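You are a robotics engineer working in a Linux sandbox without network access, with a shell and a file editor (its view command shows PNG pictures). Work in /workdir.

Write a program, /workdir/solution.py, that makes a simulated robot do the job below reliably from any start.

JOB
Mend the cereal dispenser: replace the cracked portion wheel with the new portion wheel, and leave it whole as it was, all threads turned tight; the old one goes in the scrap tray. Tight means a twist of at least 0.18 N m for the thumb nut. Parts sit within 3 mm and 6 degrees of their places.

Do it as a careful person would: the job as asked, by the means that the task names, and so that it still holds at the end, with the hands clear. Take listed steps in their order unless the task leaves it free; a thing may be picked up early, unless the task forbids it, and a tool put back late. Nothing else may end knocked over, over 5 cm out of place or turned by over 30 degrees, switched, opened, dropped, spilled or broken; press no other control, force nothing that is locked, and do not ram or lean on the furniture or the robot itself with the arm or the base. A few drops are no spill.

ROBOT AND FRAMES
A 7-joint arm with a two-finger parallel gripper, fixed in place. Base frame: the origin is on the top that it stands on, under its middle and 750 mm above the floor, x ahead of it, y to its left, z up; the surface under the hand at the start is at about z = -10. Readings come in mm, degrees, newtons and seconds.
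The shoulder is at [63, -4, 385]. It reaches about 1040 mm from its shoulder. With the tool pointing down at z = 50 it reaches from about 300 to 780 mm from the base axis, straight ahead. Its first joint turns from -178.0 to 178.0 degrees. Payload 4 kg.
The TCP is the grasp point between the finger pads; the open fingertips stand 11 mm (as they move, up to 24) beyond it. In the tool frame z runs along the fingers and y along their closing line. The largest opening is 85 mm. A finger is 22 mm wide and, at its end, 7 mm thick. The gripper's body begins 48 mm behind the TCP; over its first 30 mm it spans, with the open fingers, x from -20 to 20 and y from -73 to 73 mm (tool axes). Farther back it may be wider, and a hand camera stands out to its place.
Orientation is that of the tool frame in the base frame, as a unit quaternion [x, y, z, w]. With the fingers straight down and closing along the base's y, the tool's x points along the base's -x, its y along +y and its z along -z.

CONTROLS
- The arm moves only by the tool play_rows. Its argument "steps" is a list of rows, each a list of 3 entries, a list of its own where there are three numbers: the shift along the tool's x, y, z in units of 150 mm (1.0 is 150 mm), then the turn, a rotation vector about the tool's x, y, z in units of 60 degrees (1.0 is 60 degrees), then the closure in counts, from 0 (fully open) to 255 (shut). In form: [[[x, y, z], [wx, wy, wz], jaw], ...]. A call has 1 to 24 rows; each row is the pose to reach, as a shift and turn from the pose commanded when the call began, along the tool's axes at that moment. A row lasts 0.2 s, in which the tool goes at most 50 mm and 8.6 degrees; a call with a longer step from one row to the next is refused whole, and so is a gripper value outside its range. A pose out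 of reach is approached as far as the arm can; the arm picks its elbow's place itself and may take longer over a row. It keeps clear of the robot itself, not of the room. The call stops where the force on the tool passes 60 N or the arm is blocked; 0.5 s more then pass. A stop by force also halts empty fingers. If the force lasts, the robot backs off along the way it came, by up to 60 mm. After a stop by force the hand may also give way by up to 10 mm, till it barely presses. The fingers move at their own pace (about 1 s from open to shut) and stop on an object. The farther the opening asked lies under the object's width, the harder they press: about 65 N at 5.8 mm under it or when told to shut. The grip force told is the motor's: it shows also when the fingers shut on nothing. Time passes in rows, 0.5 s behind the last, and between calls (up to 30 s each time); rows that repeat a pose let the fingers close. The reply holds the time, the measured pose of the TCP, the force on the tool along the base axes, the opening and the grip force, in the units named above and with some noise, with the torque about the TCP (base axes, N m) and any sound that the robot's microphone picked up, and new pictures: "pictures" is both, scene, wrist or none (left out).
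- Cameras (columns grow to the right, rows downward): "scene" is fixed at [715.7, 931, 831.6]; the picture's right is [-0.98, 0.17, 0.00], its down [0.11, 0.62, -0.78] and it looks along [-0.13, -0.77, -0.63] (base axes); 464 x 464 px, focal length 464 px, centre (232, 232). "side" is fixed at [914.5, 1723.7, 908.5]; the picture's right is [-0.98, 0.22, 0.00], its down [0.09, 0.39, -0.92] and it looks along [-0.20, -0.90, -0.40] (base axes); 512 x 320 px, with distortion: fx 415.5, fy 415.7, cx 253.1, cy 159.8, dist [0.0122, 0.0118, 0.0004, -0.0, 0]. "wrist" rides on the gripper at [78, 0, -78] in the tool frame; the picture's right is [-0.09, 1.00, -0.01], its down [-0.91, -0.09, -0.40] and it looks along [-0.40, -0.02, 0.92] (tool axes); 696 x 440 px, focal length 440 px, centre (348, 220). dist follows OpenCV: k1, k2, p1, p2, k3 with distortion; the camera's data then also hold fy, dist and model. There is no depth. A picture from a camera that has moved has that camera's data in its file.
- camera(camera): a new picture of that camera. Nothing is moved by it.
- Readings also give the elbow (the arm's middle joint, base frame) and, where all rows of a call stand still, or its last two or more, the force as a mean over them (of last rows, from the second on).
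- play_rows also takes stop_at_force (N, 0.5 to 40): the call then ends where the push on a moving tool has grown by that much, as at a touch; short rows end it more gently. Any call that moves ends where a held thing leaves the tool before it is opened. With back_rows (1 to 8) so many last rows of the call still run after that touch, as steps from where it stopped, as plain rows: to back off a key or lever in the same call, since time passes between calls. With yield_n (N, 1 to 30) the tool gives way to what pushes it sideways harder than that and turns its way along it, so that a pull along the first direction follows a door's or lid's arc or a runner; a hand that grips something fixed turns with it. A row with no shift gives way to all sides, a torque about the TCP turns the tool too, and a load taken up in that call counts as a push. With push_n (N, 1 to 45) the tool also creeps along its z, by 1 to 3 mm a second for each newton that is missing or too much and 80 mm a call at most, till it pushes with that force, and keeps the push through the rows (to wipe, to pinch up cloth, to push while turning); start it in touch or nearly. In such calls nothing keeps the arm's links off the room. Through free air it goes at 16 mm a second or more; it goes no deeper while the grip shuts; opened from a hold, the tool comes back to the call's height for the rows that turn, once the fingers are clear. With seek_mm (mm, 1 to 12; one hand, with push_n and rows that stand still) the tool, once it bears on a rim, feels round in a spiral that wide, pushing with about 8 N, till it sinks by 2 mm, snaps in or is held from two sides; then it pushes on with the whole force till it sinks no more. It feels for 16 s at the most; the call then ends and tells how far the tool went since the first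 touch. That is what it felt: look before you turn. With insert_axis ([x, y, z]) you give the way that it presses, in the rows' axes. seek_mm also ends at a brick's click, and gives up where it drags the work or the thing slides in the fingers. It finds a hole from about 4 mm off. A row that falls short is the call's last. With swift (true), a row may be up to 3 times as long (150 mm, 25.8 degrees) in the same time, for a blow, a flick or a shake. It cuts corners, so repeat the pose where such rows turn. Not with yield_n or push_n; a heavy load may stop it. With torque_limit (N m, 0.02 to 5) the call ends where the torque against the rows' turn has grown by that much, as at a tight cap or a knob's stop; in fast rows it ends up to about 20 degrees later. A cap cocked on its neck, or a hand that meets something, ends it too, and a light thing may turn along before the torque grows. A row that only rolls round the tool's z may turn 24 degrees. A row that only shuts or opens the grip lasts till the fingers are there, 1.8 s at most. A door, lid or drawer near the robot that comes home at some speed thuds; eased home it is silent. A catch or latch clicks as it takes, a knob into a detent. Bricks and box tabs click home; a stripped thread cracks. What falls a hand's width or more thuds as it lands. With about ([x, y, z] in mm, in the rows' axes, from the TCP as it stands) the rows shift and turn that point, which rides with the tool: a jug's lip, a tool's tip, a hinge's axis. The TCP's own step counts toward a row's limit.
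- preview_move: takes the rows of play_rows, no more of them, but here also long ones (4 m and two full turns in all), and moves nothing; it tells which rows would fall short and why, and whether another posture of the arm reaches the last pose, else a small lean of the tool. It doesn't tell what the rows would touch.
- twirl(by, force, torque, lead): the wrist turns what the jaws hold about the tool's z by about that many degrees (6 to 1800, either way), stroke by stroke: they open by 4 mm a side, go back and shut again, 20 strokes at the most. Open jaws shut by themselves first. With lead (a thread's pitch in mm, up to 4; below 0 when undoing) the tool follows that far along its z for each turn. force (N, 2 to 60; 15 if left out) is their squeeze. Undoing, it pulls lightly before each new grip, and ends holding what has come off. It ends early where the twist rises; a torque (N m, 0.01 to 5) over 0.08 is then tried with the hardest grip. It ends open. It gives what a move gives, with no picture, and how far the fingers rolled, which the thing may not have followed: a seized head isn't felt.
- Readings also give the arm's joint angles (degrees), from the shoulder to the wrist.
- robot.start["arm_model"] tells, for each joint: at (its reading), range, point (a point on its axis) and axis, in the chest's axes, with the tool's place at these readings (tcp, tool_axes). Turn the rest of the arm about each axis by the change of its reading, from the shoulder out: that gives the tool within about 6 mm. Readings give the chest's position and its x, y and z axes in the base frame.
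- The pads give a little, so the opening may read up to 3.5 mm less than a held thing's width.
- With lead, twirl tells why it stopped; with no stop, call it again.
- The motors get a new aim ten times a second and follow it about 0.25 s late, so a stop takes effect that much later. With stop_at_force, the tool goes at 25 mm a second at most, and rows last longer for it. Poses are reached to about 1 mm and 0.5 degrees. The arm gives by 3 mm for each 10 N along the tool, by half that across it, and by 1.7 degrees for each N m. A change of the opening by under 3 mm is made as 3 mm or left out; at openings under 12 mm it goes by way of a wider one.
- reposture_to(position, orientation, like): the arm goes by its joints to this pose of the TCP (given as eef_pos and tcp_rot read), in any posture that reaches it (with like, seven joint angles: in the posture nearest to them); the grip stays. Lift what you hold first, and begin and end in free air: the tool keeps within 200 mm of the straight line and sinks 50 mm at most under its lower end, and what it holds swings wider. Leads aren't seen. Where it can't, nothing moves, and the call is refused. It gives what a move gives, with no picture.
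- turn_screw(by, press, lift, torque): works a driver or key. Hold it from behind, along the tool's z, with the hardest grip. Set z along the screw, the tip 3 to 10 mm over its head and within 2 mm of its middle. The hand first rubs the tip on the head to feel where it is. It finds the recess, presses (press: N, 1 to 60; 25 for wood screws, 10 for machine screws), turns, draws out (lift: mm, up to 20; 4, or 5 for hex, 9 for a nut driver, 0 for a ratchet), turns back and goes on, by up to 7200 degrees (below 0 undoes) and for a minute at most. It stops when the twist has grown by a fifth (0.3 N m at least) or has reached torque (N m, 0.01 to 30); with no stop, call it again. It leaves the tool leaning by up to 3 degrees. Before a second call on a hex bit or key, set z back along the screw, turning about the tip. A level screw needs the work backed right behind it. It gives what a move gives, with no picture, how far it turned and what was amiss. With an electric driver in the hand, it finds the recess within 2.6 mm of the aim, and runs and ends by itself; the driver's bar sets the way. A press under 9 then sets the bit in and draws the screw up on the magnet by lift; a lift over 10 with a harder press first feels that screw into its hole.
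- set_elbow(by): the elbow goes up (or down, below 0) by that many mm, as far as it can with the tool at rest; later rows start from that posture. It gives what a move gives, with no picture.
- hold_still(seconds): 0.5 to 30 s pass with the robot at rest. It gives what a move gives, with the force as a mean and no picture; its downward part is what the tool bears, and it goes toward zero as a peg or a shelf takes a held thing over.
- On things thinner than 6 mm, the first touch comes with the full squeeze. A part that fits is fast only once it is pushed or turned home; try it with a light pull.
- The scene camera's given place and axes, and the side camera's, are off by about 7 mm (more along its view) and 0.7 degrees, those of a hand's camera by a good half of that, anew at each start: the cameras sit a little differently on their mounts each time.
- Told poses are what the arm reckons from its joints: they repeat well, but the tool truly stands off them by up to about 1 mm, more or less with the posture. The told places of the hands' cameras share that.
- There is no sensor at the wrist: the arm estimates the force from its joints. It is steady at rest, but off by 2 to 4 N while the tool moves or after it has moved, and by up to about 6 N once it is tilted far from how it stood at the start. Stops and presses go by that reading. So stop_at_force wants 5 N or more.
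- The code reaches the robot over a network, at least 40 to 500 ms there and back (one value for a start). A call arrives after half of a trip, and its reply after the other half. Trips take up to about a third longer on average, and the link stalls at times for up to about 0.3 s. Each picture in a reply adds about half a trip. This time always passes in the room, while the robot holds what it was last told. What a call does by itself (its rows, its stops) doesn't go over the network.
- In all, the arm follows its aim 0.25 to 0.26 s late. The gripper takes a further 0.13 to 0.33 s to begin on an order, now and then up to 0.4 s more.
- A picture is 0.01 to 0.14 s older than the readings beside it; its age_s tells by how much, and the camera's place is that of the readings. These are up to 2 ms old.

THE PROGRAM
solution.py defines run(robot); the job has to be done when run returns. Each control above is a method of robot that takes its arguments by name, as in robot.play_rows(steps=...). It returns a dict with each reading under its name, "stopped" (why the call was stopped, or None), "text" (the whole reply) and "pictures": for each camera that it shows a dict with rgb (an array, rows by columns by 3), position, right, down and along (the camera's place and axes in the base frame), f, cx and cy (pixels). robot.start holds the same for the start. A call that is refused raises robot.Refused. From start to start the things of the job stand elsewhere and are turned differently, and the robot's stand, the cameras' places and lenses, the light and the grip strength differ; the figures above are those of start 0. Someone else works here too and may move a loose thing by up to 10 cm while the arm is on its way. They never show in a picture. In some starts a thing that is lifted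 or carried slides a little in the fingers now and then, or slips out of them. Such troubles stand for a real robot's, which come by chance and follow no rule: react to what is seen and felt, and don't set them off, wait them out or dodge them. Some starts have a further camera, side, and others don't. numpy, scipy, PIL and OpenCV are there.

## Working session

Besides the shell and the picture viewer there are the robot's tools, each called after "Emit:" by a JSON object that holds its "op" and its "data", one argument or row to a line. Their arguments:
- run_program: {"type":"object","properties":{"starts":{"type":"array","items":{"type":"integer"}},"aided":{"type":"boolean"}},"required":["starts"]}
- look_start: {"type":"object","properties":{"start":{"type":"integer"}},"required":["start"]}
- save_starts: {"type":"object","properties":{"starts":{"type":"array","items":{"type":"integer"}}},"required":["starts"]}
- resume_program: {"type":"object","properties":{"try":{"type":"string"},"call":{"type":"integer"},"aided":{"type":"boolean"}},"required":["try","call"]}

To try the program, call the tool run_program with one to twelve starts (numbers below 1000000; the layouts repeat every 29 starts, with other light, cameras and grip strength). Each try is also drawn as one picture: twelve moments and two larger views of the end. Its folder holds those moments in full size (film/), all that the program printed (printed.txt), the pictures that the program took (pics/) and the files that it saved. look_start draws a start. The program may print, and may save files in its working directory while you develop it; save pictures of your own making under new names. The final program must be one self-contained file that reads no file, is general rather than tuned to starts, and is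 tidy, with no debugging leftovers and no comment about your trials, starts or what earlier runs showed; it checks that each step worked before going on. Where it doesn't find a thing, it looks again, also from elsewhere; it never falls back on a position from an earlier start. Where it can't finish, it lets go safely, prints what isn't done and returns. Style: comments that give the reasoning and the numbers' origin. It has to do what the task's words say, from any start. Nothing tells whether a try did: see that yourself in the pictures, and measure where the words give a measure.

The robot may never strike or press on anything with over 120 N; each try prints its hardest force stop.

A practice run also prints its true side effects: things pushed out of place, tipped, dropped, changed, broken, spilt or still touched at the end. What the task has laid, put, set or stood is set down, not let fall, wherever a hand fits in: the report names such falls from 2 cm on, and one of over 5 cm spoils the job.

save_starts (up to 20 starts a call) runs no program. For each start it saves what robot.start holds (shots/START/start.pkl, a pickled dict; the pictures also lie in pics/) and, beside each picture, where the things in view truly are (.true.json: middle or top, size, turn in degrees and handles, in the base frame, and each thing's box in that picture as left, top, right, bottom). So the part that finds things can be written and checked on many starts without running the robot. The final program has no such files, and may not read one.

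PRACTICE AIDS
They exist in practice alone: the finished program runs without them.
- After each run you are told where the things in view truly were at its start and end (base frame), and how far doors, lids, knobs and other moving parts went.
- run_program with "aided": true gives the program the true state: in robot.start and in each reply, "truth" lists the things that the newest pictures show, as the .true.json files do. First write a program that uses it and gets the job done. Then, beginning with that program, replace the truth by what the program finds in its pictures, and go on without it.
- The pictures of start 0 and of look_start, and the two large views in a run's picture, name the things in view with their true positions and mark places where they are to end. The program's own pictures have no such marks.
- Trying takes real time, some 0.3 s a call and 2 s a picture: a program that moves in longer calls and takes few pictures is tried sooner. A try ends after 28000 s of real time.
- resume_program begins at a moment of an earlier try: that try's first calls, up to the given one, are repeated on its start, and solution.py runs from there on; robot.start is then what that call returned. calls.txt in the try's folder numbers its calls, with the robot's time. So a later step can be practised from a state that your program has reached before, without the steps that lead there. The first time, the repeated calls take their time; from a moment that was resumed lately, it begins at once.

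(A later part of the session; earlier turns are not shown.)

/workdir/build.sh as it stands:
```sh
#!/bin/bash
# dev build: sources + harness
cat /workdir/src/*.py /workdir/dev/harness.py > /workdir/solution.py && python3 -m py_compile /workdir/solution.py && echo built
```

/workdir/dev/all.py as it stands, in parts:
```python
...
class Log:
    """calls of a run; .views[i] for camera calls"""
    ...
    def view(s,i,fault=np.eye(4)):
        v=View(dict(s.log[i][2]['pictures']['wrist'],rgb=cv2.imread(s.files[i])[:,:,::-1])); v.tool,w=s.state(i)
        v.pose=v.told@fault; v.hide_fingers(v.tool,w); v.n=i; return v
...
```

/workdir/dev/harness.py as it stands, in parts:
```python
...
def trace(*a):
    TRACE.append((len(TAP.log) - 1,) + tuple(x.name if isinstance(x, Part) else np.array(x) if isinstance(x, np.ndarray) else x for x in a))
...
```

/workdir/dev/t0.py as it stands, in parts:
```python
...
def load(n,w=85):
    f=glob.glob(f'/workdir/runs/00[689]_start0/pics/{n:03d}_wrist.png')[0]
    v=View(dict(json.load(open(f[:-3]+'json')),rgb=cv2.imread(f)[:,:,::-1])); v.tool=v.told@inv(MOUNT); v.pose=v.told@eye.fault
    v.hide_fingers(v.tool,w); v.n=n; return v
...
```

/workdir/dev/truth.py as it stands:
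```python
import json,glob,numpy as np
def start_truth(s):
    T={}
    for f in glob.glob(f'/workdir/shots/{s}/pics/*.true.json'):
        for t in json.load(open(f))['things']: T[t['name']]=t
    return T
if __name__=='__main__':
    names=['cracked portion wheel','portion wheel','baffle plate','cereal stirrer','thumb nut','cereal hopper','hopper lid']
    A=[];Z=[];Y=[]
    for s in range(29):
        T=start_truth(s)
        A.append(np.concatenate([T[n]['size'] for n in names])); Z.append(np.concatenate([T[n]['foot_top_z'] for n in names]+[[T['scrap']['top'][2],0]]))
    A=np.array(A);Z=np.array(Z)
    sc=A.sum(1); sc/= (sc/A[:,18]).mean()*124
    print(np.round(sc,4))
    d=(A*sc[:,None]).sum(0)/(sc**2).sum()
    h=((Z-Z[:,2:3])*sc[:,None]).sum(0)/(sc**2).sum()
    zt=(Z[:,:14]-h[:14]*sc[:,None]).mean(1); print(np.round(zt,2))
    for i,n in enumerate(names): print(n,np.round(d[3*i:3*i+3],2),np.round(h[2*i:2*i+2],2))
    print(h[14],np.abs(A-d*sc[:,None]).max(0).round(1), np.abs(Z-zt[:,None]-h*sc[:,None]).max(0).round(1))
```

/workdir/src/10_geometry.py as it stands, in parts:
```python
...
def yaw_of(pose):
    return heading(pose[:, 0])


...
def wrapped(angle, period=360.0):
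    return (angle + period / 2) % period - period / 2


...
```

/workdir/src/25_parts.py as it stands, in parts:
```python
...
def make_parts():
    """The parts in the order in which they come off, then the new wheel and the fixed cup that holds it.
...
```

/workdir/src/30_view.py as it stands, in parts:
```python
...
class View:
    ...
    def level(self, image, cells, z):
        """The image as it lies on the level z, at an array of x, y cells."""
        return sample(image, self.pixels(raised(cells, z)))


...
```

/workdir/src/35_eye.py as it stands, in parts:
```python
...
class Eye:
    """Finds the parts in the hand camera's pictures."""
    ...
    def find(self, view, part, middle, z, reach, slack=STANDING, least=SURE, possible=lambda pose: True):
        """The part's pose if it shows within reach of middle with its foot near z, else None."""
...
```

```bash
cd /workdir && ./build.sh && ls && cat dev/sub.py && cat dev/ev.py && cat dev/tl.py | head -40
```

```text
built
__pycache__
build.sh
dev
pics
runs
shots
solution.py
src
start0
summ.py
summ2.py
v
def sub(p,*pairs):
    s=open(p).read()
    for a,b in pairs:
        assert a in s,(p,a)
        s=s.replace(a,b)
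    open(p,'w').write(s)
def between(p,a,b,new):
    s=open(p).read(); i=s.index(a); j=s.index(b,i) if b else len(s)
    open(p,'w').write(s[:i]+new+s[j:])
"""ev.py run [n before] : context of troubles"""
__name__='x'
exec(open('/workdir/dev/tl.py').read())
d=sys.argv[1]; n=int(sys.argv[2]); m=int(sys.argv[3]) if len(sys.argv)>3 else 0; k=int(sys.argv[4]) if len(sys.argv)>4 else 1
TR=pickle.load(open(Log(d).d+'/trace.pkl','rb'))
for t in [t for t in TR if t[1]=='trouble'][:k]: timeline(d,t[0]-n,t[0]+m)
"""timeline: tl.py run first last [-t only traces]"""
exec(open('/workdir/dev/all.py').read())
TN={'lid':'hopper lid','hopper':'cereal hopper','thumb nut':'thumb nut','stirrer':'cereal stirrer','baffle plate':'baffle plate','cracked wheel':'cracked portion wheel','new wheel':'portion wheel'}
def true_sz(s):
    T=start_truth(s%29); names=['cracked portion wheel','baffle plate','cereal stirrer','thumb nut','cereal hopper','hopper lid','portion wheel']
    h=[90,142,116,136,142,162,162.3,178.3,120,230,222,256,0,52]
    return np.polyfit(h,np.concatenate([T[n]['foot_top_z'] for n in names]),1),T
def f(x):
    if isinstance(x,np.ndarray) and x.shape==(4,4): return '(%.1f %.1f %.1f y%.1f t%.1f)'%(*x[:3,3],yaw_of(x),tilt_of(x))
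    if isinstance(x,np.ndarray) and x.size>20: return '..'
    if isinstance(x,(float,np.floating)): return '%.3g'%x
    return str(x)
def timeline(d,a=0,b=10**6,only=False):
    L=Log(d); TR=pickle.load(open(L.d+'/trace.pkl','rb')); print(d,true_sz(L.start)[0])
    last={}
    for i,(n,kw,r) in enumerate(L.log):
        T=L.truth(i); ch=[]
        for k,t in T.items():
            v=(t.get('centre',t.get('top')),t['yaw'],t.get('tilt'),t.get('foot_top_z',[0])[0])
            if k in last and last[k]!=v: ch.append('%s %d %d foot %d y%d t%s'%(k[:12],*v[0][:2],v[3],v[1],v[2]))
            last[k]=v
        if not a<=i<=b: continue
        if n=='camera':
            if ch or not only: print(i,'PIC',L.files[i].split('/')[-1][:4],'TRUE' if ch else '',*ch)
        elif not only:
            p,w=L.state(i); print(i,'t%.0f'%r['time'],len(kw.get('steps',[])),*['%s=%s'%(k[:6],v) for k,v in kw.items() if k!='steps'],'%.1f %.1f %.1f tw%.0f'%(*p[:3,3],twist_of(p)),'w',w,'g%.0f'%r['grasp_force'],'F%.0f %.0f %.0f'%tuple(r['force']),'Tz',r['torque'][2],(r['stopped'] or '')[11:40],*ch)
        for t in TR:
            if t[0]==i: print('   ',i,*map(f,t[1:]))
if __name__=='__main__':
    A=[x for x in sys.argv[1:] if x!='-t']; timeline(A[0],*map(int,A[1:]),only='-t' in sys.argv)
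```

Emit:
{"op": "run_program", "data": {
  "starts": [61,62,63,64,65,66,67,68,69,70,71,72],
  "aided": false
}}

```text
start 61: the program ran to its end; ended at 726 s after 329 calls; force stops 0; side effects: none; picture: runs/026_start61/film.png
truly, at the start (base frame, mm): portion wheel middle [455.0, 98.0, 21.0], turned 118.0 degrees; baffle plate middle [512.0, 258.0, 116.0], turned -124.0 degrees; cereal stirrer middle [500.0, 255.0, 141.0], turned -124.0 degrees; cereal hopper middle [506.0, 263.0, 162.0], turned -124.0 degrees; hopper lid middle [506.0, 263.0, 223.0], turned -124.0 degrees; thumb nut middle [506.0, 263.0, 158.0], turned -124.0 degrees; cracked portion wheel middle [506.0, 263.0, 106.0], turned -124.0 degrees; scrap top [355.0, -95.0, 0.0], turned -134.0 degrees
truly, at the end (base frame, mm): portion wheel middle [506.0, 263.0, 106.0], turned 116.0 degrees; baffle plate middle [513.0, 258.0, 116.0], turned -124.0 degrees; cereal stirrer middle [500.0, 255.0, 141.0], turned -124.0 degrees; cereal hopper middle [506.0, 263.0, 162.0], turned -121.0 degrees; hopper lid middle [507.0, 263.0, 223.0], turned -124.0 degrees; thumb nut middle [506.0, 263.0, 158.0], turned 69.0 degrees; cracked portion wheel middle [354.0, -96.0, 25.0], turned 99.0 degrees; scrap top [355.0, -95.0, 0.0], turned -134.0 degrees; handle board middle [282.0, -303.0, 65.0], turned -100.0 degrees; scrap tray middle [355.0, -95.0, 12.0], turned -134.0 degrees; cross divider middle [231.0, -294.0, 23.0], turned -100.0 degrees; divider rest middle [231.0, -294.0, 6.0], turned -100.0 degrees; cross divider middle [179.0, -285.0, 23.0], turned -100.0 degrees; toppings sign middle [95.0, -249.0, 19.0], turned -160.0 degrees
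The dispenser is mended.
real 641 s, cpu 18, calls 329

start 62: the program ran to its end; ended at 759 s after 337 calls; force stops 0; side effects: none; picture: runs/026_start62/film.png
truly, at the start (base frame, mm): portion wheel middle [504.0, 258.0, 21.0], turned -121.0 degrees; baffle plate middle [658.0, 309.0, 121.0], turned -135.0 degrees; cereal stirrer middle [645.0, 307.0, 146.0], turned -135.0 degrees; cereal hopper middle [652.0, 315.0, 169.0], turned -135.0 degrees; hopper lid middle [652.0, 315.0, 233.0], turned -135.0 degrees; thumb nut middle [652.0, 315.0, 165.0], turned -135.0 degrees; cracked portion wheel middle [652.0, 315.0, 111.0], turned -135.0 degrees; scrap top [552.0, -53.0, -1.0], turned -159.0 degrees
truly, at the end (base frame, mm): portion wheel middle [652.0, 315.0, 111.0], turned -136.0 degrees; baffle plate middle [659.0, 309.0, 121.0], turned -136.0 degrees; cereal stirrer middle [645.0, 307.0, 146.0], turned -133.0 degrees; cereal hopper middle [653.0, 315.0, 169.0], turned -167.0 degrees; hopper lid middle [652.0, 315.0, 233.0], turned -135.0 degrees; thumb nut middle [652.0, 315.0, 165.0], turned -168.0 degrees; cracked portion wheel middle [550.0, -51.0, 25.0], turned -139.0 degrees; scrap top [552.0, -53.0, -1.0], turned -159.0 degrees; scrap tray middle [552.0, -53.0, 10.0], turned -159.0 degrees
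the hopper is not between the fingers; trying again
The dispenser is mended.
real 667 s, cpu 20, calls 337

start 63: the program ran to its end; ended at 644 s after 310 calls; force stops 0; side effects: none; picture: runs/026_start63/film.png
truly, at the start (base frame, mm): portion wheel middle [500.0, 223.0, 24.0], turned 9.0 degrees; baffle plate middle [330.0, 259.0, 117.0], turned 11.0 degrees; cereal stirrer middle [341.0, 253.0, 142.0], turned 11.0 degrees; cereal hopper middle [332.0, 251.0, 163.0], turned 11.0 degrees; hopper lid middle [332.0, 251.0, 223.0], turned 11.0 degrees; thumb nut middle [332.0, 251.0, 159.0], turned 11.0 degrees; cracked portion wheel middle [332.0, 251.0, 108.0], turned 11.0 degrees; scrap top [588.0, 436.0, 3.0], turned 0.0 degrees
truly, at the end (base frame, mm): portion wheel middle [332.0, 251.0, 108.0], turned 11.0 degrees; baffle plate middle [331.0, 259.0, 117.0], turned 12.0 degrees; cereal stirrer middle [341.0, 253.0, 142.0], turned 9.0 degrees; cereal hopper middle [333.0, 252.0, 163.0], turned 13.0 degrees; hopper lid middle [332.0, 251.0, 223.0], turned 11.0 degrees; thumb nut middle [332.0, 251.0, 159.0], turned -178.0 degrees; cracked portion wheel middle [590.0, 435.0, 28.0], turned 1.0 degrees; scrap top [588.0, 436.0, 3.0], turned 0.0 degrees; scrap tray middle [588.0, 436.0, 14.0], turned 0.0 degrees
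The dispenser is mended.
real 589 s, cpu 16, calls 310

start 64: the program ran to its end; ended at 725 s after 336 calls; force stops 0; side effects: none; picture: runs/026_start64/film.png
truly, at the start (base frame, mm): portion wheel middle [434.0, 166.0, 26.0], turned -161.0 degrees; baffle plate middle [431.0, 339.0, 130.0], turned -121.0 degrees; cereal stirrer middle [418.0, 334.0, 156.0], turned -121.0 degrees; cereal hopper middle [423.0, 343.0, 180.0], turned -121.0 degrees; hopper lid middle [423.0, 343.0, 246.0], turned -121.0 degrees; thumb nut middle [423.0, 343.0, 175.0], turned -121.0 degrees; cracked portion wheel middle [423.0, 343.0, 119.0], turned -121.0 degrees; scrap top [337.0, -15.0, 3.0], turned -121.0 degrees
truly, at the end (base frame, mm): portion wheel middle [424.0, 344.0, 119.0], turned -179.0 degrees; baffle plate middle [432.0, 339.0, 130.0], turned -121.0 degrees; cereal stirrer middle [418.0, 334.0, 156.0], turned -116.0 degrees; cereal hopper middle [424.0, 344.0, 180.0], turned -120.0 degrees; hopper lid middle [424.0, 344.0, 246.0], turned -121.0 degrees; thumb nut middle [423.0, 343.0, 175.0], turned -52.0 degrees; cracked portion wheel middle [337.0, -15.0, 30.0], turned 121.0 degrees; scrap top [337.0, -15.0, 3.0], turned -121.0 degrees; scrap tray middle [337.0, -15.0, 14.0], turned -121.0 degrees
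The dispenser is mended.
real 634 s, cpu 16, calls 336

start 65: the program ran to its end; ended at 722 s after 352 calls; force stops 0; side effects: none; picture: runs/026_start65/film.png
truly, at the start (base frame, mm): portion wheel middle [504.0, 339.0, 20.0], turned -179.0 degrees; baffle plate middle [271.0, 312.0, 121.0], turned 30.0 degrees; cereal stirrer middle [285.0, 309.0, 148.0], turned 30.0 degrees; cereal hopper middle [276.0, 304.0, 171.0], turned 30.0 degrees; hopper lid middle [276.0, 304.0, 236.0], turned 30.0 degrees; thumb nut middle [276.0, 304.0, 166.0], turned 30.0 degrees; cracked portion wheel middle [276.0, 304.0, 111.0], turned 30.0 degrees; scrap top [469.0, 565.0, -2.0], turned 24.0 degrees
truly, at the end (base frame, mm): portion wheel middle [276.0, 304.0, 111.0], turned 151.0 degrees; baffle plate middle [271.0, 312.0, 121.0], turned 30.0 degrees; cereal stirrer middle [285.0, 309.0, 148.0], turned 30.0 degrees; cereal hopper middle [276.0, 304.0, 171.0], turned 31.0 degrees; hopper lid middle [276.0, 304.0, 236.0], turned 30.0 degrees; thumb nut middle [276.0, 304.0, 166.0], turned 148.0 degrees; cracked portion wheel middle [470.0, 565.0, 25.0], turned 10.0 degrees; scrap top [469.0, 565.0, -2.0], turned 24.0 degrees; scrap tray middle [469.0, 565.0, 9.0], turned 24.0 degrees
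The dispenser is mended.
real 651 s, cpu 16, calls 352

start 66: the program ran to its end; ended at 745 s after 354 calls; force stops 0; side effects: none; picture: runs/026_start66/film.png
truly, at the start (base frame, mm): portion wheel middle [289.0, 38.0, 24.0], turned -139.0 degrees; baffle plate middle [494.0, 260.0, 126.0], turned -123.0 degrees; cereal stirrer middle [481.0, 256.0, 152.0], turned -123.0 degrees; cereal hopper middle [486.0, 264.0, 176.0], turned -123.0 degrees; hopper lid middle [486.0, 264.0, 241.0], turned -123.0 degrees; thumb nut middle [486.0, 264.0, 171.0], turned -123.0 degrees; cracked portion wheel middle [486.0, 264.0, 116.0], turned -123.0 degrees; scrap top [494.0, -59.0, 2.0], turned -93.0 degrees
truly, at the end (base frame, mm): portion wheel middle [487.0, 265.0, 116.0], turned 175.0 degrees; baffle plate middle [494.0, 260.0, 126.0], turned -123.0 degrees; cereal stirrer middle [481.0, 255.0, 152.0], turned -124.0 degrees; cereal hopper middle [487.0, 265.0, 176.0], turned -124.0 degrees; hopper lid middle [488.0, 265.0, 241.0], turned -119.0 degrees; thumb nut middle [486.0, 264.0, 171.0], turned 93.0 degrees; cracked portion wheel middle [494.0, -61.0, 28.0], turned 119.0 degrees; scrap top [494.0, -59.0, 2.0], turned -93.0 degrees; scrap tray middle [494.0, -59.0, 13.0], turned -93.0 degrees; leaflet middle [827.0, 281.0, 124.0], turned -111.0 degrees
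The dispenser is mended.
real 676 s, cpu 17, calls 354

start 67: the program ran to its end; ended at 680 s after 350 calls; force stops 0; side effects: none; picture: runs/026_start67/film.png
truly, at the start (base frame, mm): portion wheel middle [328.0, 49.0, 19.0], turned 46.0 degrees; baffle plate middle [470.0, 208.0, 113.0], turned -130.0 degrees; cereal stirrer middle [458.0, 206.0, 138.0], turned -130.0 degrees; cereal hopper middle [464.0, 213.0, 159.0], turned -130.0 degrees; hopper lid middle [464.0, 213.0, 220.0], turned -130.0 degrees; thumb nut middle [464.0, 213.0, 155.0], turned -130.0 degrees; cracked portion wheel middle [464.0, 213.0, 104.0], turned -130.0 degrees; scrap top [373.0, -134.0, -1.0], turned -124.0 degrees; scrap tray middle [373.0, -134.0, 11.0], turned -124.0 degrees
truly, at the end (base frame, mm): portion wheel middle [465.0, 214.0, 104.0], turned -10.0 degrees; baffle plate middle [471.0, 209.0, 113.0], turned -130.0 degrees; cereal stirrer middle [458.0, 206.0, 138.0], turned -130.0 degrees; cereal hopper middle [465.0, 214.0, 159.0], turned -130.0 degrees; hopper lid middle [465.0, 213.0, 220.0], turned -133.0 degrees; thumb nut middle [464.0, 213.0, 155.0], turned 50.0 degrees; cracked portion wheel middle [373.0, -132.0, 23.0], turned 162.0 degrees; scrap top [373.0, -134.0, -1.0], turned -124.0 degrees; scrap tray middle [373.0, -134.0, 11.0], turned -124.0 degrees
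The dispenser is mended.
real 620 s, cpu 19, calls 350

start 68: the program ran to its end; ended at 856 s after 370 calls; force stops 0; side effects: none; picture: runs/026_start68/film.png
truly, at the start (base frame, mm): portion wheel middle [400.0, 62.0, 23.0], turned -95.0 degrees; baffle plate middle [573.0, 111.0, 122.0], turned -145.0 degrees; cereal stirrer middle [560.0, 113.0, 148.0], turned -145.0 degrees; cereal hopper middle [568.0, 118.0, 171.0], turned -145.0 degrees; hopper lid middle [568.0, 118.0, 234.0], turned -145.0 degrees; thumb nut middle [568.0, 118.0, 166.0], turned -145.0 degrees; cracked portion wheel middle [568.0, 118.0, 112.0], turned -145.0 degrees; scrap top [436.0, -149.0, 1.0], turned -158.0 degrees
truly, at the end (base frame, mm): portion wheel middle [568.0, 118.0, 112.0], turned -153.0 degrees; baffle plate middle [574.0, 112.0, 122.0], turned -145.0 degrees; cereal stirrer middle [560.0, 113.0, 148.0], turned -146.0 degrees; cereal hopper middle [569.0, 118.0, 171.0], turned -143.0 degrees; hopper lid middle [569.0, 118.0, 234.0], turned -169.0 degrees; thumb nut middle [568.0, 118.0, 166.0], turned 51.0 degrees; cracked portion wheel middle [435.0, -149.0, 27.0], turned -122.0 degrees; scrap top [436.0, -149.0, 1.0], turned -158.0 degrees; scrap tray middle [436.0, -149.0, 13.0], turned -158.0 degrees; cross divider middle [82.0, -269.0, 27.0], turned 159.0 degrees
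   [24] heard: thud
   [24] t=51 STOP stopped in row 10: the held thing left the tool; the commanded pose is now the measured on
the arm did not arrive: stopped in row 10: the held thing le; trying again
the lid is not between the fingers; trying again
The dispenser is mended.
real 777 s, cpu 17, calls 370

start 69: the program ran to its end; ended at 645 s after 320 calls; force stops 0; side effects: none; picture: runs/026_start69/film.png
truly, at the start (base frame, mm): portion wheel middle [556.0, -212.0, 22.0], turned 178.0 degrees; baffle plate middle [476.0, -37.0, 118.0], turned -34.0 degrees; cereal stirrer middle [479.0, -49.0, 144.0], turned -34.0 degrees; cereal hopper middle [471.0, -44.0, 166.0], turned -34.0 degrees; hopper lid middle [471.0, -44.0, 228.0], turned -34.0 degrees; thumb nut middle [471.0, -44.0, 161.0], turned -34.0 degrees; cracked portion wheel middle [471.0, -44.0, 109.0], turned -34.0 degrees; scrap top [750.0, -94.0, 1.0], turned -22.0 degrees
truly, at the end (base frame, mm): portion wheel middle [472.0, -44.0, 109.0], turned -154.0 degrees; baffle plate middle [477.0, -37.0, 118.0], turned -34.0 degrees; cereal stirrer middle [480.0, -49.0, 144.0], turned -34.0 degrees; cereal hopper middle [472.0, -44.0, 166.0], turned -33.0 degrees; hopper lid middle [472.0, -44.0, 228.0], turned -34.0 degrees; thumb nut middle [471.0, -44.0, 161.0], turned -115.0 degrees; cracked portion wheel middle [750.0, -97.0, 26.0], turned -89.0 degrees; scrap top [750.0, -94.0, 1.0], turned -22.0 degrees; scrap tray middle [750.0, -94.0, 12.0], turned -22.0 degrees
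The dispenser is mended.
real 576 s, cpu 23, calls 320

start 70: the program ran to its end; ended at 689 s after 320 calls; force stops 0; side effects: none; picture: runs/026_start70/film.png
truly, at the start (base frame, mm): portion wheel middle [458.0, 218.0, 17.0], turned 60.0 degrees; baffle plate middle [604.0, 324.0, 117.0], turned -129.0 degrees; cereal stirrer middle [591.0, 322.0, 143.0], turned -129.0 degrees; cereal hopper middle [598.0, 330.0, 166.0], turned -129.0 degrees; hopper lid middle [598.0, 330.0, 230.0], turned -129.0 degrees; thumb nut middle [598.0, 330.0, 161.0], turned -129.0 degrees; cracked portion wheel middle [598.0, 330.0, 107.0], turned -129.0 degrees; scrap top [621.0, -3.0, -5.0], turned -159.0 degrees
truly, at the end (base frame, mm): portion wheel middle [598.0, 330.0, 107.0], turned 52.0 degrees; baffle plate middle [605.0, 324.0, 117.0], turned -129.0 degrees; cereal stirrer middle [593.0, 320.0, 143.0], turned -120.0 degrees; cereal hopper middle [599.0, 329.0, 166.0], turned -131.0 degrees; hopper lid middle [598.0, 330.0, 230.0], turned -129.0 degrees; thumb nut middle [598.0, 330.0, 161.0], turned -180.0 degrees; cracked portion wheel middle [623.0, -3.0, 21.0], turned 110.0 degrees; scrap top [621.0, -3.0, -5.0], turned -159.0 degrees; scrap tray middle [621.0, -3.0, 5.0], turned -159.0 degrees
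The dispenser is mended.
real 613 s, cpu 18, calls 320

start 71: the program ran to its end; ended at 698 s after 307 calls; force stops 0; side effects: none; picture: runs/026_start71/film.png
truly, at the start (base frame, mm): portion wheel middle [224.0, 444.0, 19.0], turned -116.0 degrees; baffle plate middle [198.0, 632.0, 119.0], turned -85.0 degrees; cereal stirrer middle [190.0, 621.0, 145.0], turned -85.0 degrees; cereal hopper middle [189.0, 631.0, 168.0], turned -85.0 degrees; hopper lid middle [189.0, 631.0, 232.0], turned -85.0 degrees; thumb nut middle [189.0, 631.0, 163.0], turned -85.0 degrees; cracked portion wheel middle [189.0, 631.0, 109.0], turned -85.0 degrees; scrap top [462.0, 374.0, -3.0], turned -69.0 degrees
truly, at the end (base frame, mm): portion wheel middle [190.0, 631.0, 109.0], turned -144.0 degrees; baffle plate middle [198.0, 632.0, 119.0], turned -84.0 degrees; cereal stirrer middle [190.0, 621.0, 145.0], turned -85.0 degrees; cereal hopper middle [190.0, 631.0, 168.0], turned -86.0 degrees; hopper lid middle [189.0, 632.0, 232.0], turned -84.0 degrees; thumb nut middle [189.0, 631.0, 163.0], turned -40.0 degrees; cracked portion wheel middle [464.0, 372.0, 23.0], turned 151.0 degrees; scrap top [462.0, 374.0, -3.0], turned -69.0 degrees; scrap tray middle [462.0, 374.0, 8.0], turned -69.0 degrees; cross divider middle [309.0, 83.0, 20.0], turned -144.0 degrees; handle board middle [371.0, -4.0, 63.0], turned -144.0 degrees; cross divider middle [340.0, 39.0, 20.0], turned -144.0 degrees; divider rest middle [340.0, 39.0, 3.0], turned -144.0 degrees
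The dispenser is mended.
real 611 s, cpu 15, calls 307

start 72: the program ran to its end; ended at 617 s after 314 calls; force stops 0; side effects: none; picture: runs/026_start72/film.png
truly, at the start (base frame, mm): portion wheel middle [311.0, 150.0, 19.0], turned 58.0 degrees; baffle plate middle [489.0, 285.0, 117.0], turned -133.0 degrees; cereal stirrer middle [477.0, 284.0, 142.0], turned -133.0 degrees; cereal hopper middle [483.0, 291.0, 164.0], turned -133.0 degrees; hopper lid middle [483.0, 291.0, 227.0], turned -133.0 degrees; thumb nut middle [483.0, 291.0, 160.0], turned -133.0 degrees; cracked portion wheel middle [483.0, 291.0, 107.0], turned -133.0 degrees
truly, at the end (base frame, mm): portion wheel middle [484.0, 291.0, 107.0], turned 47.0 degrees; baffle plate middle [490.0, 285.0, 117.0], turned -134.0 degrees; cereal stirrer middle [477.0, 284.0, 142.0], turned -134.0 degrees; cereal hopper middle [484.0, 291.0, 164.0], turned -134.0 degrees; hopper lid middle [484.0, 291.0, 227.0], turned -134.0 degrees; thumb nut middle [483.0, 291.0, 160.0], turned 115.0 degrees; cracked portion wheel middle [368.0, -97.0, 24.0], turned -119.0 degrees; scrap top [367.0, -99.0, -2.0], turned -154.0 degrees; handle board middle [151.0, -236.0, 67.0], turned -144.0 degrees; scrap tray middle [367.0, -99.0, 10.0], turned -154.0 degrees; cross divider middle [118.0, -191.0, 22.0], turned -144.0 degrees; divider rest middle [118.0, -191.0, 5.0], turned -144.0 degrees; cross divider middle [86.0, -146.0, 22.0], turned -144.0 degrees
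The dispenser is mended.
real 569 s, cpu 16, calls 314
```

```bash
cd /workdir && cat dev/all.py | head -40; for s in 64 68 70; do python3 dev/tl.py 026_start$s -t 2>&1 | grep -E "yaws|seated|hold |gripped (stirrer|new)|offer (stirrer|new)" ; echo; done
```

```text
import glob,sys,pickle,json
sys.path.insert(0,'/workdir/dev')
from truth import start_truth
for _f in sorted(glob.glob('/workdir/src/*.py')):
    exec(compile(open(_f).read(),_f,'exec'))
np.set_printoptions(suppress=True,precision=2,linewidth=170)
class Log:
    """calls of a run; .views[i] for camera calls"""
    def __init__(s,d):
        s.d=glob.glob(f'/workdir/runs/{d}')[0]; s.log=pickle.load(open(s.d+'/log.pkl','rb'))
        s.start=int(s.d.split('start')[-1].split('_')[0])
        files=sorted([f for f in glob.glob(s.d+'/pics/*_wrist.png')],key=lambda f:int(f.split('/')[-1].split('_')[0]))
        s.idx=[i for i,(n,kw,r) in enumerate(s.log) if 'wrist' in r['pictures']]
        s.files=dict(zip(s.idx[::-1],files[::-1]))
    def state(s,i):
        while 'eef_pos' not in s.log[i][2]: i-=1
        r=s.log[i][2]; return frame(r['eef_pos'],Rotation.from_quat(r['tcp_rot']).as_matrix()),r['width']
    def truth(s,i): return {t['name']:t for t in s.log[i][2].get('truth',[])}
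    def view(s,i,fault=np.eye(4)):
        v=View(dict(s.log[i][2]['pictures']['wrist'],rgb=cv2.imread(s.files[i])[:,:,::-1])); v.tool,w=s.state(i)
        v.pose=v.told@fault; v.hide_fingers(v.tool,w); v.n=i; return v
def overlay(v,ms=(),text='',sc=1,gain=4):
    im=np.ascontiguousarray(255*np.clip(v.rgb[:,:,::-1]/255,0,1)**.75); im[v.open<1]=im[v.open<1]*(1,.7,1)
    im=cv2.resize(im.astype(np.uint8),None,fx=sc,fy=sc,interpolation=cv2.INTER_AREA if sc<1 else cv2.INTER_CUBIC)
    for part,pose,scale in ms:
        m=Match(v,part,pose,scale,6); r=m.misses(pose,scale); uv=v.pixels(carried(pose,m.points*scale))
        for p,n,e in zip(uv,m.normal,r):
            q=p-n*e*(gain if abs(e)<1.6 else 1)
            cv2.line(im,tuple(np.int32(((p+.5)*sc-.5)*16)),tuple(np.int32(((q+.5)*sc-.5)*16)),(0,255,0) if abs(e)<1.6 else (255,255,0),1,cv2.LINE_AA,4)
    cv2.putText(im,text,(5,15),0,.5,(0,255,255)); return im
def sheet(ims,cols,name='/workdir/v/m.png'):
    ims=list(ims)
    while len(ims)%cols: ims.append(ims[0]*0)
    cv2.imwrite(name,np.vstack([np.hstack(ims[i:i+cols]) for i in range(0,len(ims),cols)]))
TRUE_S=None
def trace(*a): pass
    48 yaws thumb nut [14.19 13.65  8.13 14.24]
    48 yaws stirrer [-1.04 -1.01]
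    121 gripped stirrer (422.4 343.1 146.2 y-1.0 t0.0)
    150 yaws cracked wheel [-1.22 -1.29 -1.36 -1.23]
    175 gripped new wheel (433.5 167.4 -0.3 y19.1 t0.0)
    179 hold new wheel (422.7 342.5 198.2 y-1.3 t0.1) (422.2 342.4 198.6 y-1.4 t0.1) 0.948
    182 offer new wheel 0 0.593 (422.2 343.1 93.0 y-1.3 t0.1)
    187 seated new wheel (422.8 342.9 92.5 y-1.3 t0.0) (422.9 342.7 92.8 y-0.2 t0.2) 0.836
    198 hold baffle plate (422.0 343.1 165.5 y-121.5 t0.3) (422.7 342.7 165.7 y-121.2 t0.8) 0.794
    205 seated baffle plate (422.8 342.9 119.3 y-121.3 t0.0) (423.6 343.6 118.9 y-121.9 t0.3) 0.882
    211 gripped stirrer (554.8 69.3 -0.7 y-40.2 t0.0)
    214 hold stirrer (422.4 342.6 199.5 y-0.9 t0.3) (421.9 341.3 198.1 y-0.5 t1.9) 0.868
    217 offer stirrer 0 28.5 (422.5 342.8 174.6 y-1.0 t0.4)
    219 hold stirrer (423.1 343.1 198.5 y-1.0 t0.3) (423.9 343.8 199.2 y-0.8 t1.1) 0.887
    221 offer stirrer 1 -0.508 (421.9 342.9 145.6 y-1.3 t0.3)
    226 seated stirrer (422.8 342.9 146.1 y-1.0 t0.0) (422.9 343.5 146.9 y3.8 t0.5) 0.88
    236 hold thumb nut (422.9 342.3 198.6 y-125.2 t0.2) (424.4 342.3 197.8 y-124.9 t0.7) 0.74
    301 seated thumb nut (422.8 342.9 167.1 y12.6 t0.0) (423.5 341.1 163.4 y-4.0 t5.0) 0.875
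    311 hold hopper (422.5 343.4 152.5 y0.1 t0.2) (422.3 343.8 152.6 y0.1 t0.4) 1.01
    318 seated hopper (422.8 342.9 123.4 y0.0 t0.0) (421.0 344.4 124.3 y0.0 t1.5) 0.734
    327 hold lid (420.8 343.6 254.8 y-0.1 t0.5) (421.3 343.4 255.3 y-0.1 t1.9) 0.864
    334 seated lid (422.8 342.9 228.7 y0.0 t0.0) (423.6 343.3 228.7 y-0.0 t0.4) 0.763

    79 yaws thumb nut [35.38 34.59 33.29 34.93]
    79 yaws stirrer [94.7  94.77 94.59]
    153 gripped stirrer (568.3 118.4 137.9 y-25.3 t0.0)
    180 yaws cracked wheel [34.76 34.7  34.6  34.75]
    205 gripped new wheel (399.2 62.3 -3.1 y25.2 t0.0)
    209 hold new wheel (568.7 118.1 188.6 y-25.5 t0.4) (568.3 118.0 189.5 y-25.8 t0.9) 0.995
    211 offer new wheel 0 0.236 (568.8 117.9 86.9 y-25.3 t0.2)
    216 seated new wheel (568.1 118.2 86.6 y-25.3 t0.0) (567.8 117.8 86.2 y-32.6 t0.1) 0.805
    226 hold baffle plate (567.0 118.3 158.0 y-145.3 t0.3) (567.3 118.5 158.2 y-145.1 t0.5) 0.894
    233 seated baffle plate (568.1 118.2 112.4 y-145.3 t0.0) (568.4 118.2 112.3 y-145.4 t0.2) 0.892
    239 gripped stirrer (616.1 -230.8 -2.8 y-1.3 t0.0)
    242 hold stirrer (569.3 118.9 188.9 y-25.4 t0.3) (570.1 119.2 189.3 y-16.6 t0.1) 0.858
    244 offer stirrer 0 0.355 (568.8 118.6 138.5 y-25.4 t0.3)
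    249 seated stirrer (568.1 118.2 138.1 y-25.3 t0.0) (568.3 118.4 138.7 y-25.6 t0.1) 0.886
    261 hold thumb nut (568.0 118.3 188.9 y25.2 t0.2) (568.4 118.0 186.9 y24.5 t0.4) 0.812
    335 seated thumb nut (568.1 118.2 158.2 y-10.5 t0.0) (567.9 118.3 157.3 y5.0 t1.4) 0.938
    345 hold hopper (567.6 118.9 145.3 y-0.3 t0.1) (567.4 120.0 142.9 y-0.3 t0.5) 1.07
    352 seated hopper (568.1 118.2 116.3 y0.0 t0.0) (568.7 118.4 116.7 y-0.0 t0.0) 0.759
    361 hold lid (569.0 118.8 245.5 y-0.1 t0.5) (569.2 118.8 245.7 y-0.1 t0.5) 0.973
    368 seated lid (568.1 118.2 217.4 y0.0 t0.0) (568.6 118.0 217.4 y0.0 t0.2) 0.871

    48 yaws thumb nut [5.43 5.36 9.29 5.45]
    48 yaws stirrer []
    116 gripped stirrer (597.9 329.2 132.9 y0.0 t0.0)
    143 yaws cracked wheel [51.   51.01 51.04 51.09]
    168 gripped new wheel (458.6 217.6 -9.1 y-0.1 t0.0)
    172 hold new wheel (597.5 329.8 184.0 y-9.3 t0.3) (597.7 329.7 184.5 y-9.1 t0.5) 0.95
    174 offer new wheel 0 0.351 (598.3 329.0 81.4 y-8.9 t0.1)
    179 seated new wheel (598.1 329.2 81.1 y-9.0 t0.0) (598.0 329.5 81.0 y-7.7 t0.1) 0.857
    190 hold baffle plate (597.7 329.7 153.4 y-129.1 t0.1) (597.6 329.7 153.3 y-129.3 t0.2) 0.845
    197 seated baffle plate (598.1 329.2 107.0 y-129.0 t0.0) (598.7 329.9 106.8 y-129.1 t0.2) 0.843
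    203 gripped stirrer (459.9 -64.8 -9.0 y-49.0 t0.0)
    206 hold stirrer (597.7 329.9 181.5 y0.2 t0.4) (597.8 329.8 181.9 y-0.1 t0.3) 0.879
    208 offer stirrer 0 0.392 (598.5 329.0 133.4 y-0.1 t0.3)
    213 seated stirrer (598.1 329.2 133.0 y0.0 t0.0) (598.9 329.2 133.9 y-0.3 t0.1) 0.94
    223 hold thumb nut (598.0 329.1 184.2 y132.6 t0.4) (599.4 328.5 182.5 y132.8 t0.8) 0.837
    285 seated thumb nut (598.1 329.2 153.3 y6.4 t0.0) (597.9 328.8 151.3 y0.9 t3.1) 0.85
    295 hold hopper (598.7 329.3 139.5 y0.2 t0.2) (600.1 330.0 139.2 y0.2 t0.3) 1.12
    302 seated hopper (598.1 329.2 111.0 y0.0 t0.0) (598.9 328.4 111.4 y0.0 t0.3) 0.743
    311 hold lid (598.2 328.7 241.0 y0.1 t0.0) (598.1 328.7 241.3 y0.1 t0.1) 0.955
    318 seated lid (598.1 329.2 212.9 y0.0 t0.0) (598.8 329.5 213.0 y0.0 t0.1) 0.788
```

View /workdir/runs/026_start68/film.png

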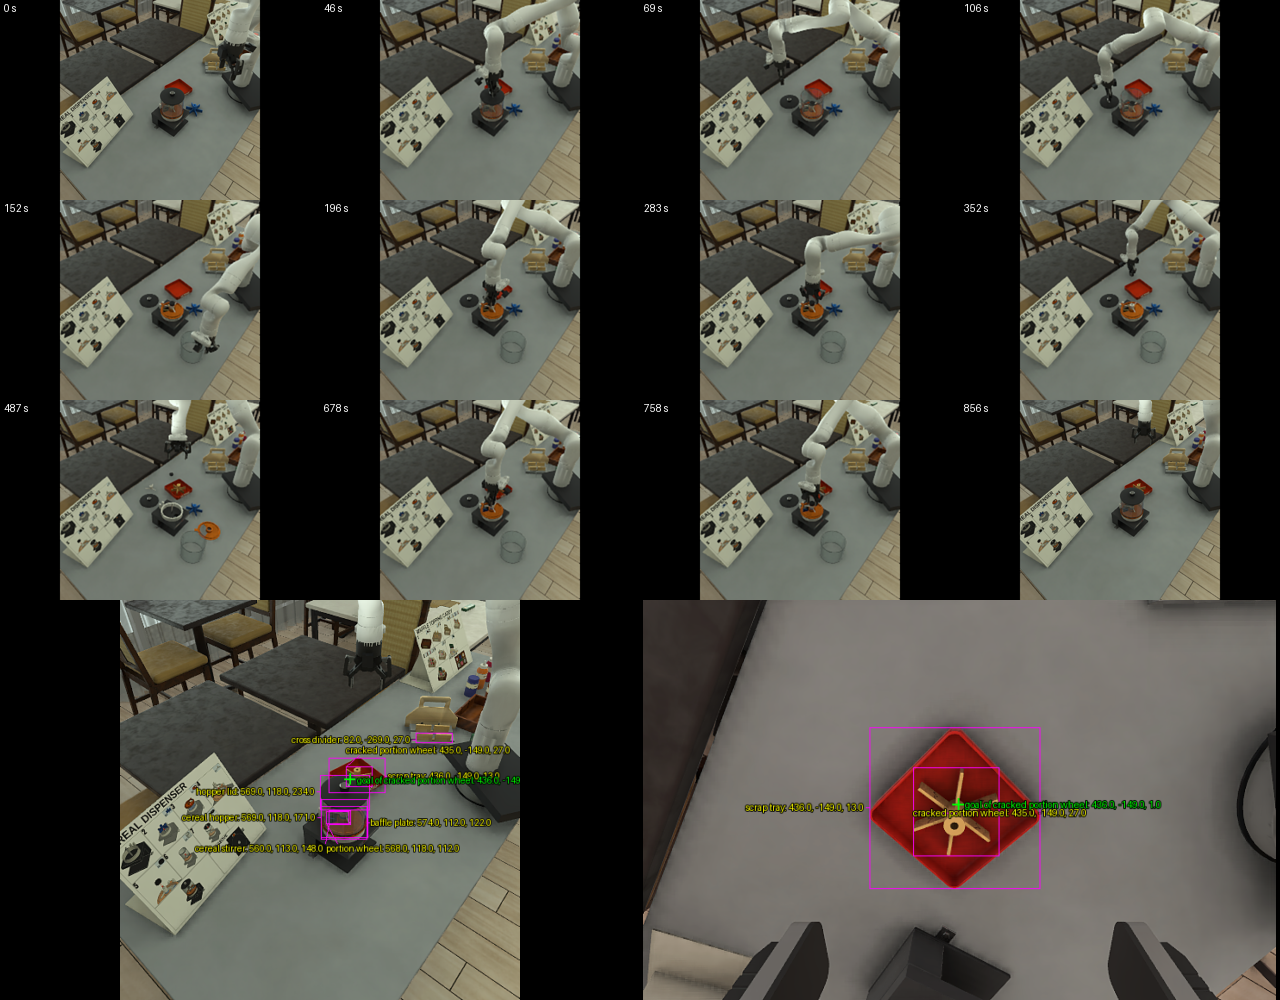

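```bash
cd /workdir && cat dev/hs.py; for d in runs/02[3456]_*; do b=$(basename $d); python3 - <<EOF
import pickle,numpy as np
np.set_printoptions(precision=0,suppress=True)
try:
    TR=pickle.load(open('$d/trace.pkl','rb'))
    print('$b',*[(t[2][:5],len(t[3])) for t in TR if t[1]=='yaws'],*['%s %.1f'%(t[2][:4],(np.degrees(np.arctan2(t[4][1,0],t[4][0,0])-np.arctan2(t[3][1,0],t[3][0,0]))+180)%360-180) for t in TR if t[1]=='seated' and t[2] in('new wheel','stirrer','baffle plate')])
except Exception as e: print('$b',e)
EOF
done
```

```text
"""far search test: t_far.py runs..."""
exec(open('/workdir/dev/tl.py').read().split("if __name__")[0])
import collections,time
def setup(L,TR,i):
    h=Hand.__new__(Hand); h.eye=Eye(); *h.parts,cup=make_parts(); h.held=None
    c=[t for t in TR if t[1]=='centre' and t[0]<=i][-1]; h.eye.scale,h.eye.table,h.eye.fault=c[3:6]
    if not hasattr(L,'table'):
        i0=[t for t in TR if t[1]=='centre'][0][0]
        L.table=Table(c[4],c[2],[L.view(j,c[5]) for j in L.idx if 0<j<=i0])
        L.table.tray=[t for t in TR if t[1]=='survey'][0][3]
    h.table=L.table
    T={}
    for j in range(i+1): T.update(L.truth(j))
    for p in h.parts:
        t=T.get(TN[p.name])
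        if t is None: continue
        xy=np.array(t['centre'][:2]); yaw=t['yaw']
        if p.name=='baffle plate': xy=xy-8.7*h.eye.scale*toward(yaw+90)
        if p.name=='stirrer': xy=xy-10*h.eye.scale*toward(yaw)
        p.pose=upright(xy,t['foot_top_z'][0],yaw)
    return h
023_start37 ('thumb', 3) ('stirr', 1) ('crack', 4) new  0.0 baff -0.5 stir 0.3
023_start39 ('thumb', 4) ('stirr', 2) ('crack', 4) new  -7.2 baff -0.3 stir -9.6
023_start40 ('thumb', 4) ('stirr', 2) ('crack', 4) new  0.4 baff -0.1 stir 0.2
023_start41 ('thumb', 4) ('stirr', 1) ('crack', 4) new  6.4 baff -0.2 stir 8.3
023_start44 ('thumb', 4) ('stirr', 1) ('crack', 4) new  -4.0 baff -0.4 stir -0.3
023_start45 ('thumb', 4) ('stirr', 2) ('crack', 4) new  -0.0 baff 0.5 stir -0.4
023_start46 ('thumb', 4) ('stirr', 0) ('crack', 4) new  -0.8 baff -0.4 stir 0.1
023_start47
024_start47 ('thumb', 4) ('stirr', 1) ('crack', 4) new  -0.2 baff -0.5 stir 2.0
024_start48 ('thumb', 4) ('stirr', 2) ('crack', 4) new  -1.2 baff -0.3 stir 0.7
024_start49
024_start50 ('thumb', 4) ('stirr', 2) ('crack', 4) new  -0.2 baff -0.1 stir -1.2
024_start51 ('thumb', 3) ('stirr', 1) ('crack', 4) new  0.2 baff -0.1 stir 0.1
024_start52 ('thumb', 3) ('stirr', 2) ('crack', 4) new  -0.5 baff -0.5 stir -0.3
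024_start53 ('thumb', 3) ('stirr', 1) ('crack', 4) new  0.1 baff -0.3 stir -1.7
024_start54 ('thumb', 4) ('stirr', 2) ('crack', 4) new  1.3 baff 0.1 stir 0.3
025_start49 ('thumb', 3) ('stirr', 1) ('crack', 4) new  4.5 baff -0.0 stir -1.4
025_start52 ('thumb', 3) ('stirr', 2) ('crack', 4) new  -0.2 baff -0.2 stir 0.1
025_start55 ('thumb', 4) ('stirr', 1) ('crack', 4) new  -0.2 baff 0.2 stir -9.0
025_start56 ('thumb', 3) ('stirr', 2) ('crack', 4) new  -7.5 baff 0.8 stir 0.2
025_start57 ('thumb', 3) ('stirr', 2) ('crack', 4) new  -3.8 baff -0.1 stir 0.9
025_start58 ('thumb', 4) ('stirr', 1) ('crack', 4) new  -1.7 baff -0.1 stir 0.5
025_start59 ('thumb', 4) ('stirr', 2) ('crack', 4) new  -0.2 baff 0.1 stir -1.1
025_start60 ('thumb', 4) ('stirr', 1) ('crack', 4) new  1.0 baff -0.5 stir -0.2
026_start61 ('thumb', 4) ('stirr', 1) ('crack', 4) new  0.1 baff -0.2 stir -0.2
026_start62 ('thumb', 4) ('stirr', 3) ('crack', 4) new  -1.0 baff 0.3 stir 1.9
026_start63 ('thumb', 4) ('stirr', 2) ('crack', 4) new  0.2 baff 0.3 stir -1.5
026_start64 ('thumb', 4) ('stirr', 2) ('crack', 4) new  1.1 baff -0.6 stir 4.9
026_start65 ('thumb', 4) ('stirr', 2) ('crack', 4) new  0.1 baff 0.4 stir 0.1
026_start66 ('thumb', 3) ('stirr', 3) ('crack', 4) new  -1.1 baff -0.4 stir -0.4
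026_start67 ('thumb', 4) ('stirr', 2) ('crack', 4) new  0.2 baff -0.6 stir 0.1
026_start68 ('thumb', 4) ('stirr', 3) ('crack', 4) new  -7.4 baff -0.1 stir -0.3
026_start69 ('thumb', 4) ('stirr', 3) ('crack', 4) new  -0.3 baff -0.0 stir 0.6
026_start70 ('thumb', 4) ('stirr', 0) ('crack', 4) new  1.2 baff -0.1 stir -0.3
026_start71 ('thumb', 4) ('stirr', 3) ('crack', 4) new  0.3 baff 0.1 stir -0.3
026_start72 ('thumb', 4) ('stirr', 1) ('crack', 4) new  0.1 baff -0.2 stir -0.1
```

```bash
cd /workdir && cat > dev/t_stir.py <<'EOF'
exec(open('/workdir/dev/tl.py').read().split("if __name__")[0])
import os
for d in sorted(glob.glob('/workdir/runs/02[3456]_*')):
    try: L=Log(os.path.basename(d)); TR=pickle.load(open(d+'/trace.pkl','rb'))
    except Exception: continue
    W=[t for t in TR if t[1]=='walk' and t[2]=='baffle plate']
    if len(W)<4: continue
    c=[t for t in TR if t[1]=='centre' and t[0]>=W[3][0]][0]
    e=Eye(); e.scale,e.table,e.fault=c[3:6]; P=make_parts(); st=P[3]
    by=np.median([yaw_of(t[3]) for t in W if t[3] is not None])
    out=[]
    for t in W[:4]:
        v=L.view(t[0],e.fault); p=e.find(v,st,c[2],e.level(st.seat),10,least=0.1)
        out.append('  --  ' if p is None else '%.2f/%.0f'%(e.last,wrapped(yaw_of(p)-by,120)))
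    print(d[-11:],*out)
EOF
python3 dev/t_stir.py
```

```text
023_start37 0.45/-1 0.53/-1 0.64/-1 0.53/-1
023_start39 0.53/0 0.57/0 0.60/-0 0.51/0
023_start40 0.50/-0 0.56/-0 0.57/-0 0.52/-0
023_start41 0.50/0 0.53/0   --   0.57/0
023_start44 0.42/0 0.50/1 0.66/0 0.47/1
023_start45 0.51/-0 0.57/-0 0.57/-0 0.53/-0
023_start46 0.45/0 0.52/0   --   0.53/0
024_start47 0.53/1 0.52/1 0.70/1 0.55/1
024_start48 0.45/0 0.55/0 0.64/0 0.57/0
024_start50 0.47/1 0.56/1   --   0.56/1
024_start51 0.49/0 0.50/0 0.63/0 0.50/0
024_start52 0.47/0 0.56/0 0.62/0 0.51/0
024_start53 0.47/0 0.54/1 0.69/1 0.51/1
024_start54 0.52/1 0.55/1   --   0.56/0
025_start49 0.50/-0 0.51/0 0.66/0 0.48/0
025_start52 0.46/0 0.59/0 0.61/-0 0.52/0
025_start55 0.48/1 0.54/1   --   0.55/1
025_start56 0.47/-0 0.52/-0 0.63/-0 0.56/-0
025_start57 0.52/0 0.52/0 0.64/0 0.56/0
025_start58 0.52/0 0.53/0 0.58/0 0.52/0
025_start59 0.52/-1 0.58/-0 0.57/-0 0.53/-1
025_start60 0.47/0 0.52/0 0.66/0 0.50/0
026_start61 0.52/-1 0.57/-1   --   0.53/-1
026_start62 0.47/-0 0.56/-0 0.64/-0 0.55/-0
026_start63 0.48/-0 0.54/-0 0.69/-0 0.58/-0
026_start64 0.49/0 0.56/0   --   0.57/0
026_start65 0.52/-0 0.58/-0 0.59/-0 0.53/-0
026_start66 0.47/-0 0.56/-0 0.62/-1 0.57/-0
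026_start67 0.46/-0 0.56/-0   --   0.58/-1
026_start68 0.47/-0 0.57/-0 0.61/-0 0.57/-0
026_start69 0.45/0 0.62/0 0.65/0 0.55/0
026_start70 0.46/1 0.52/1   --   0.53/1
026_start71 0.45/0 0.55/0 0.64/0 0.57/0
026_start72 0.46/0 0.52/0 0.62/0 0.50/0
```

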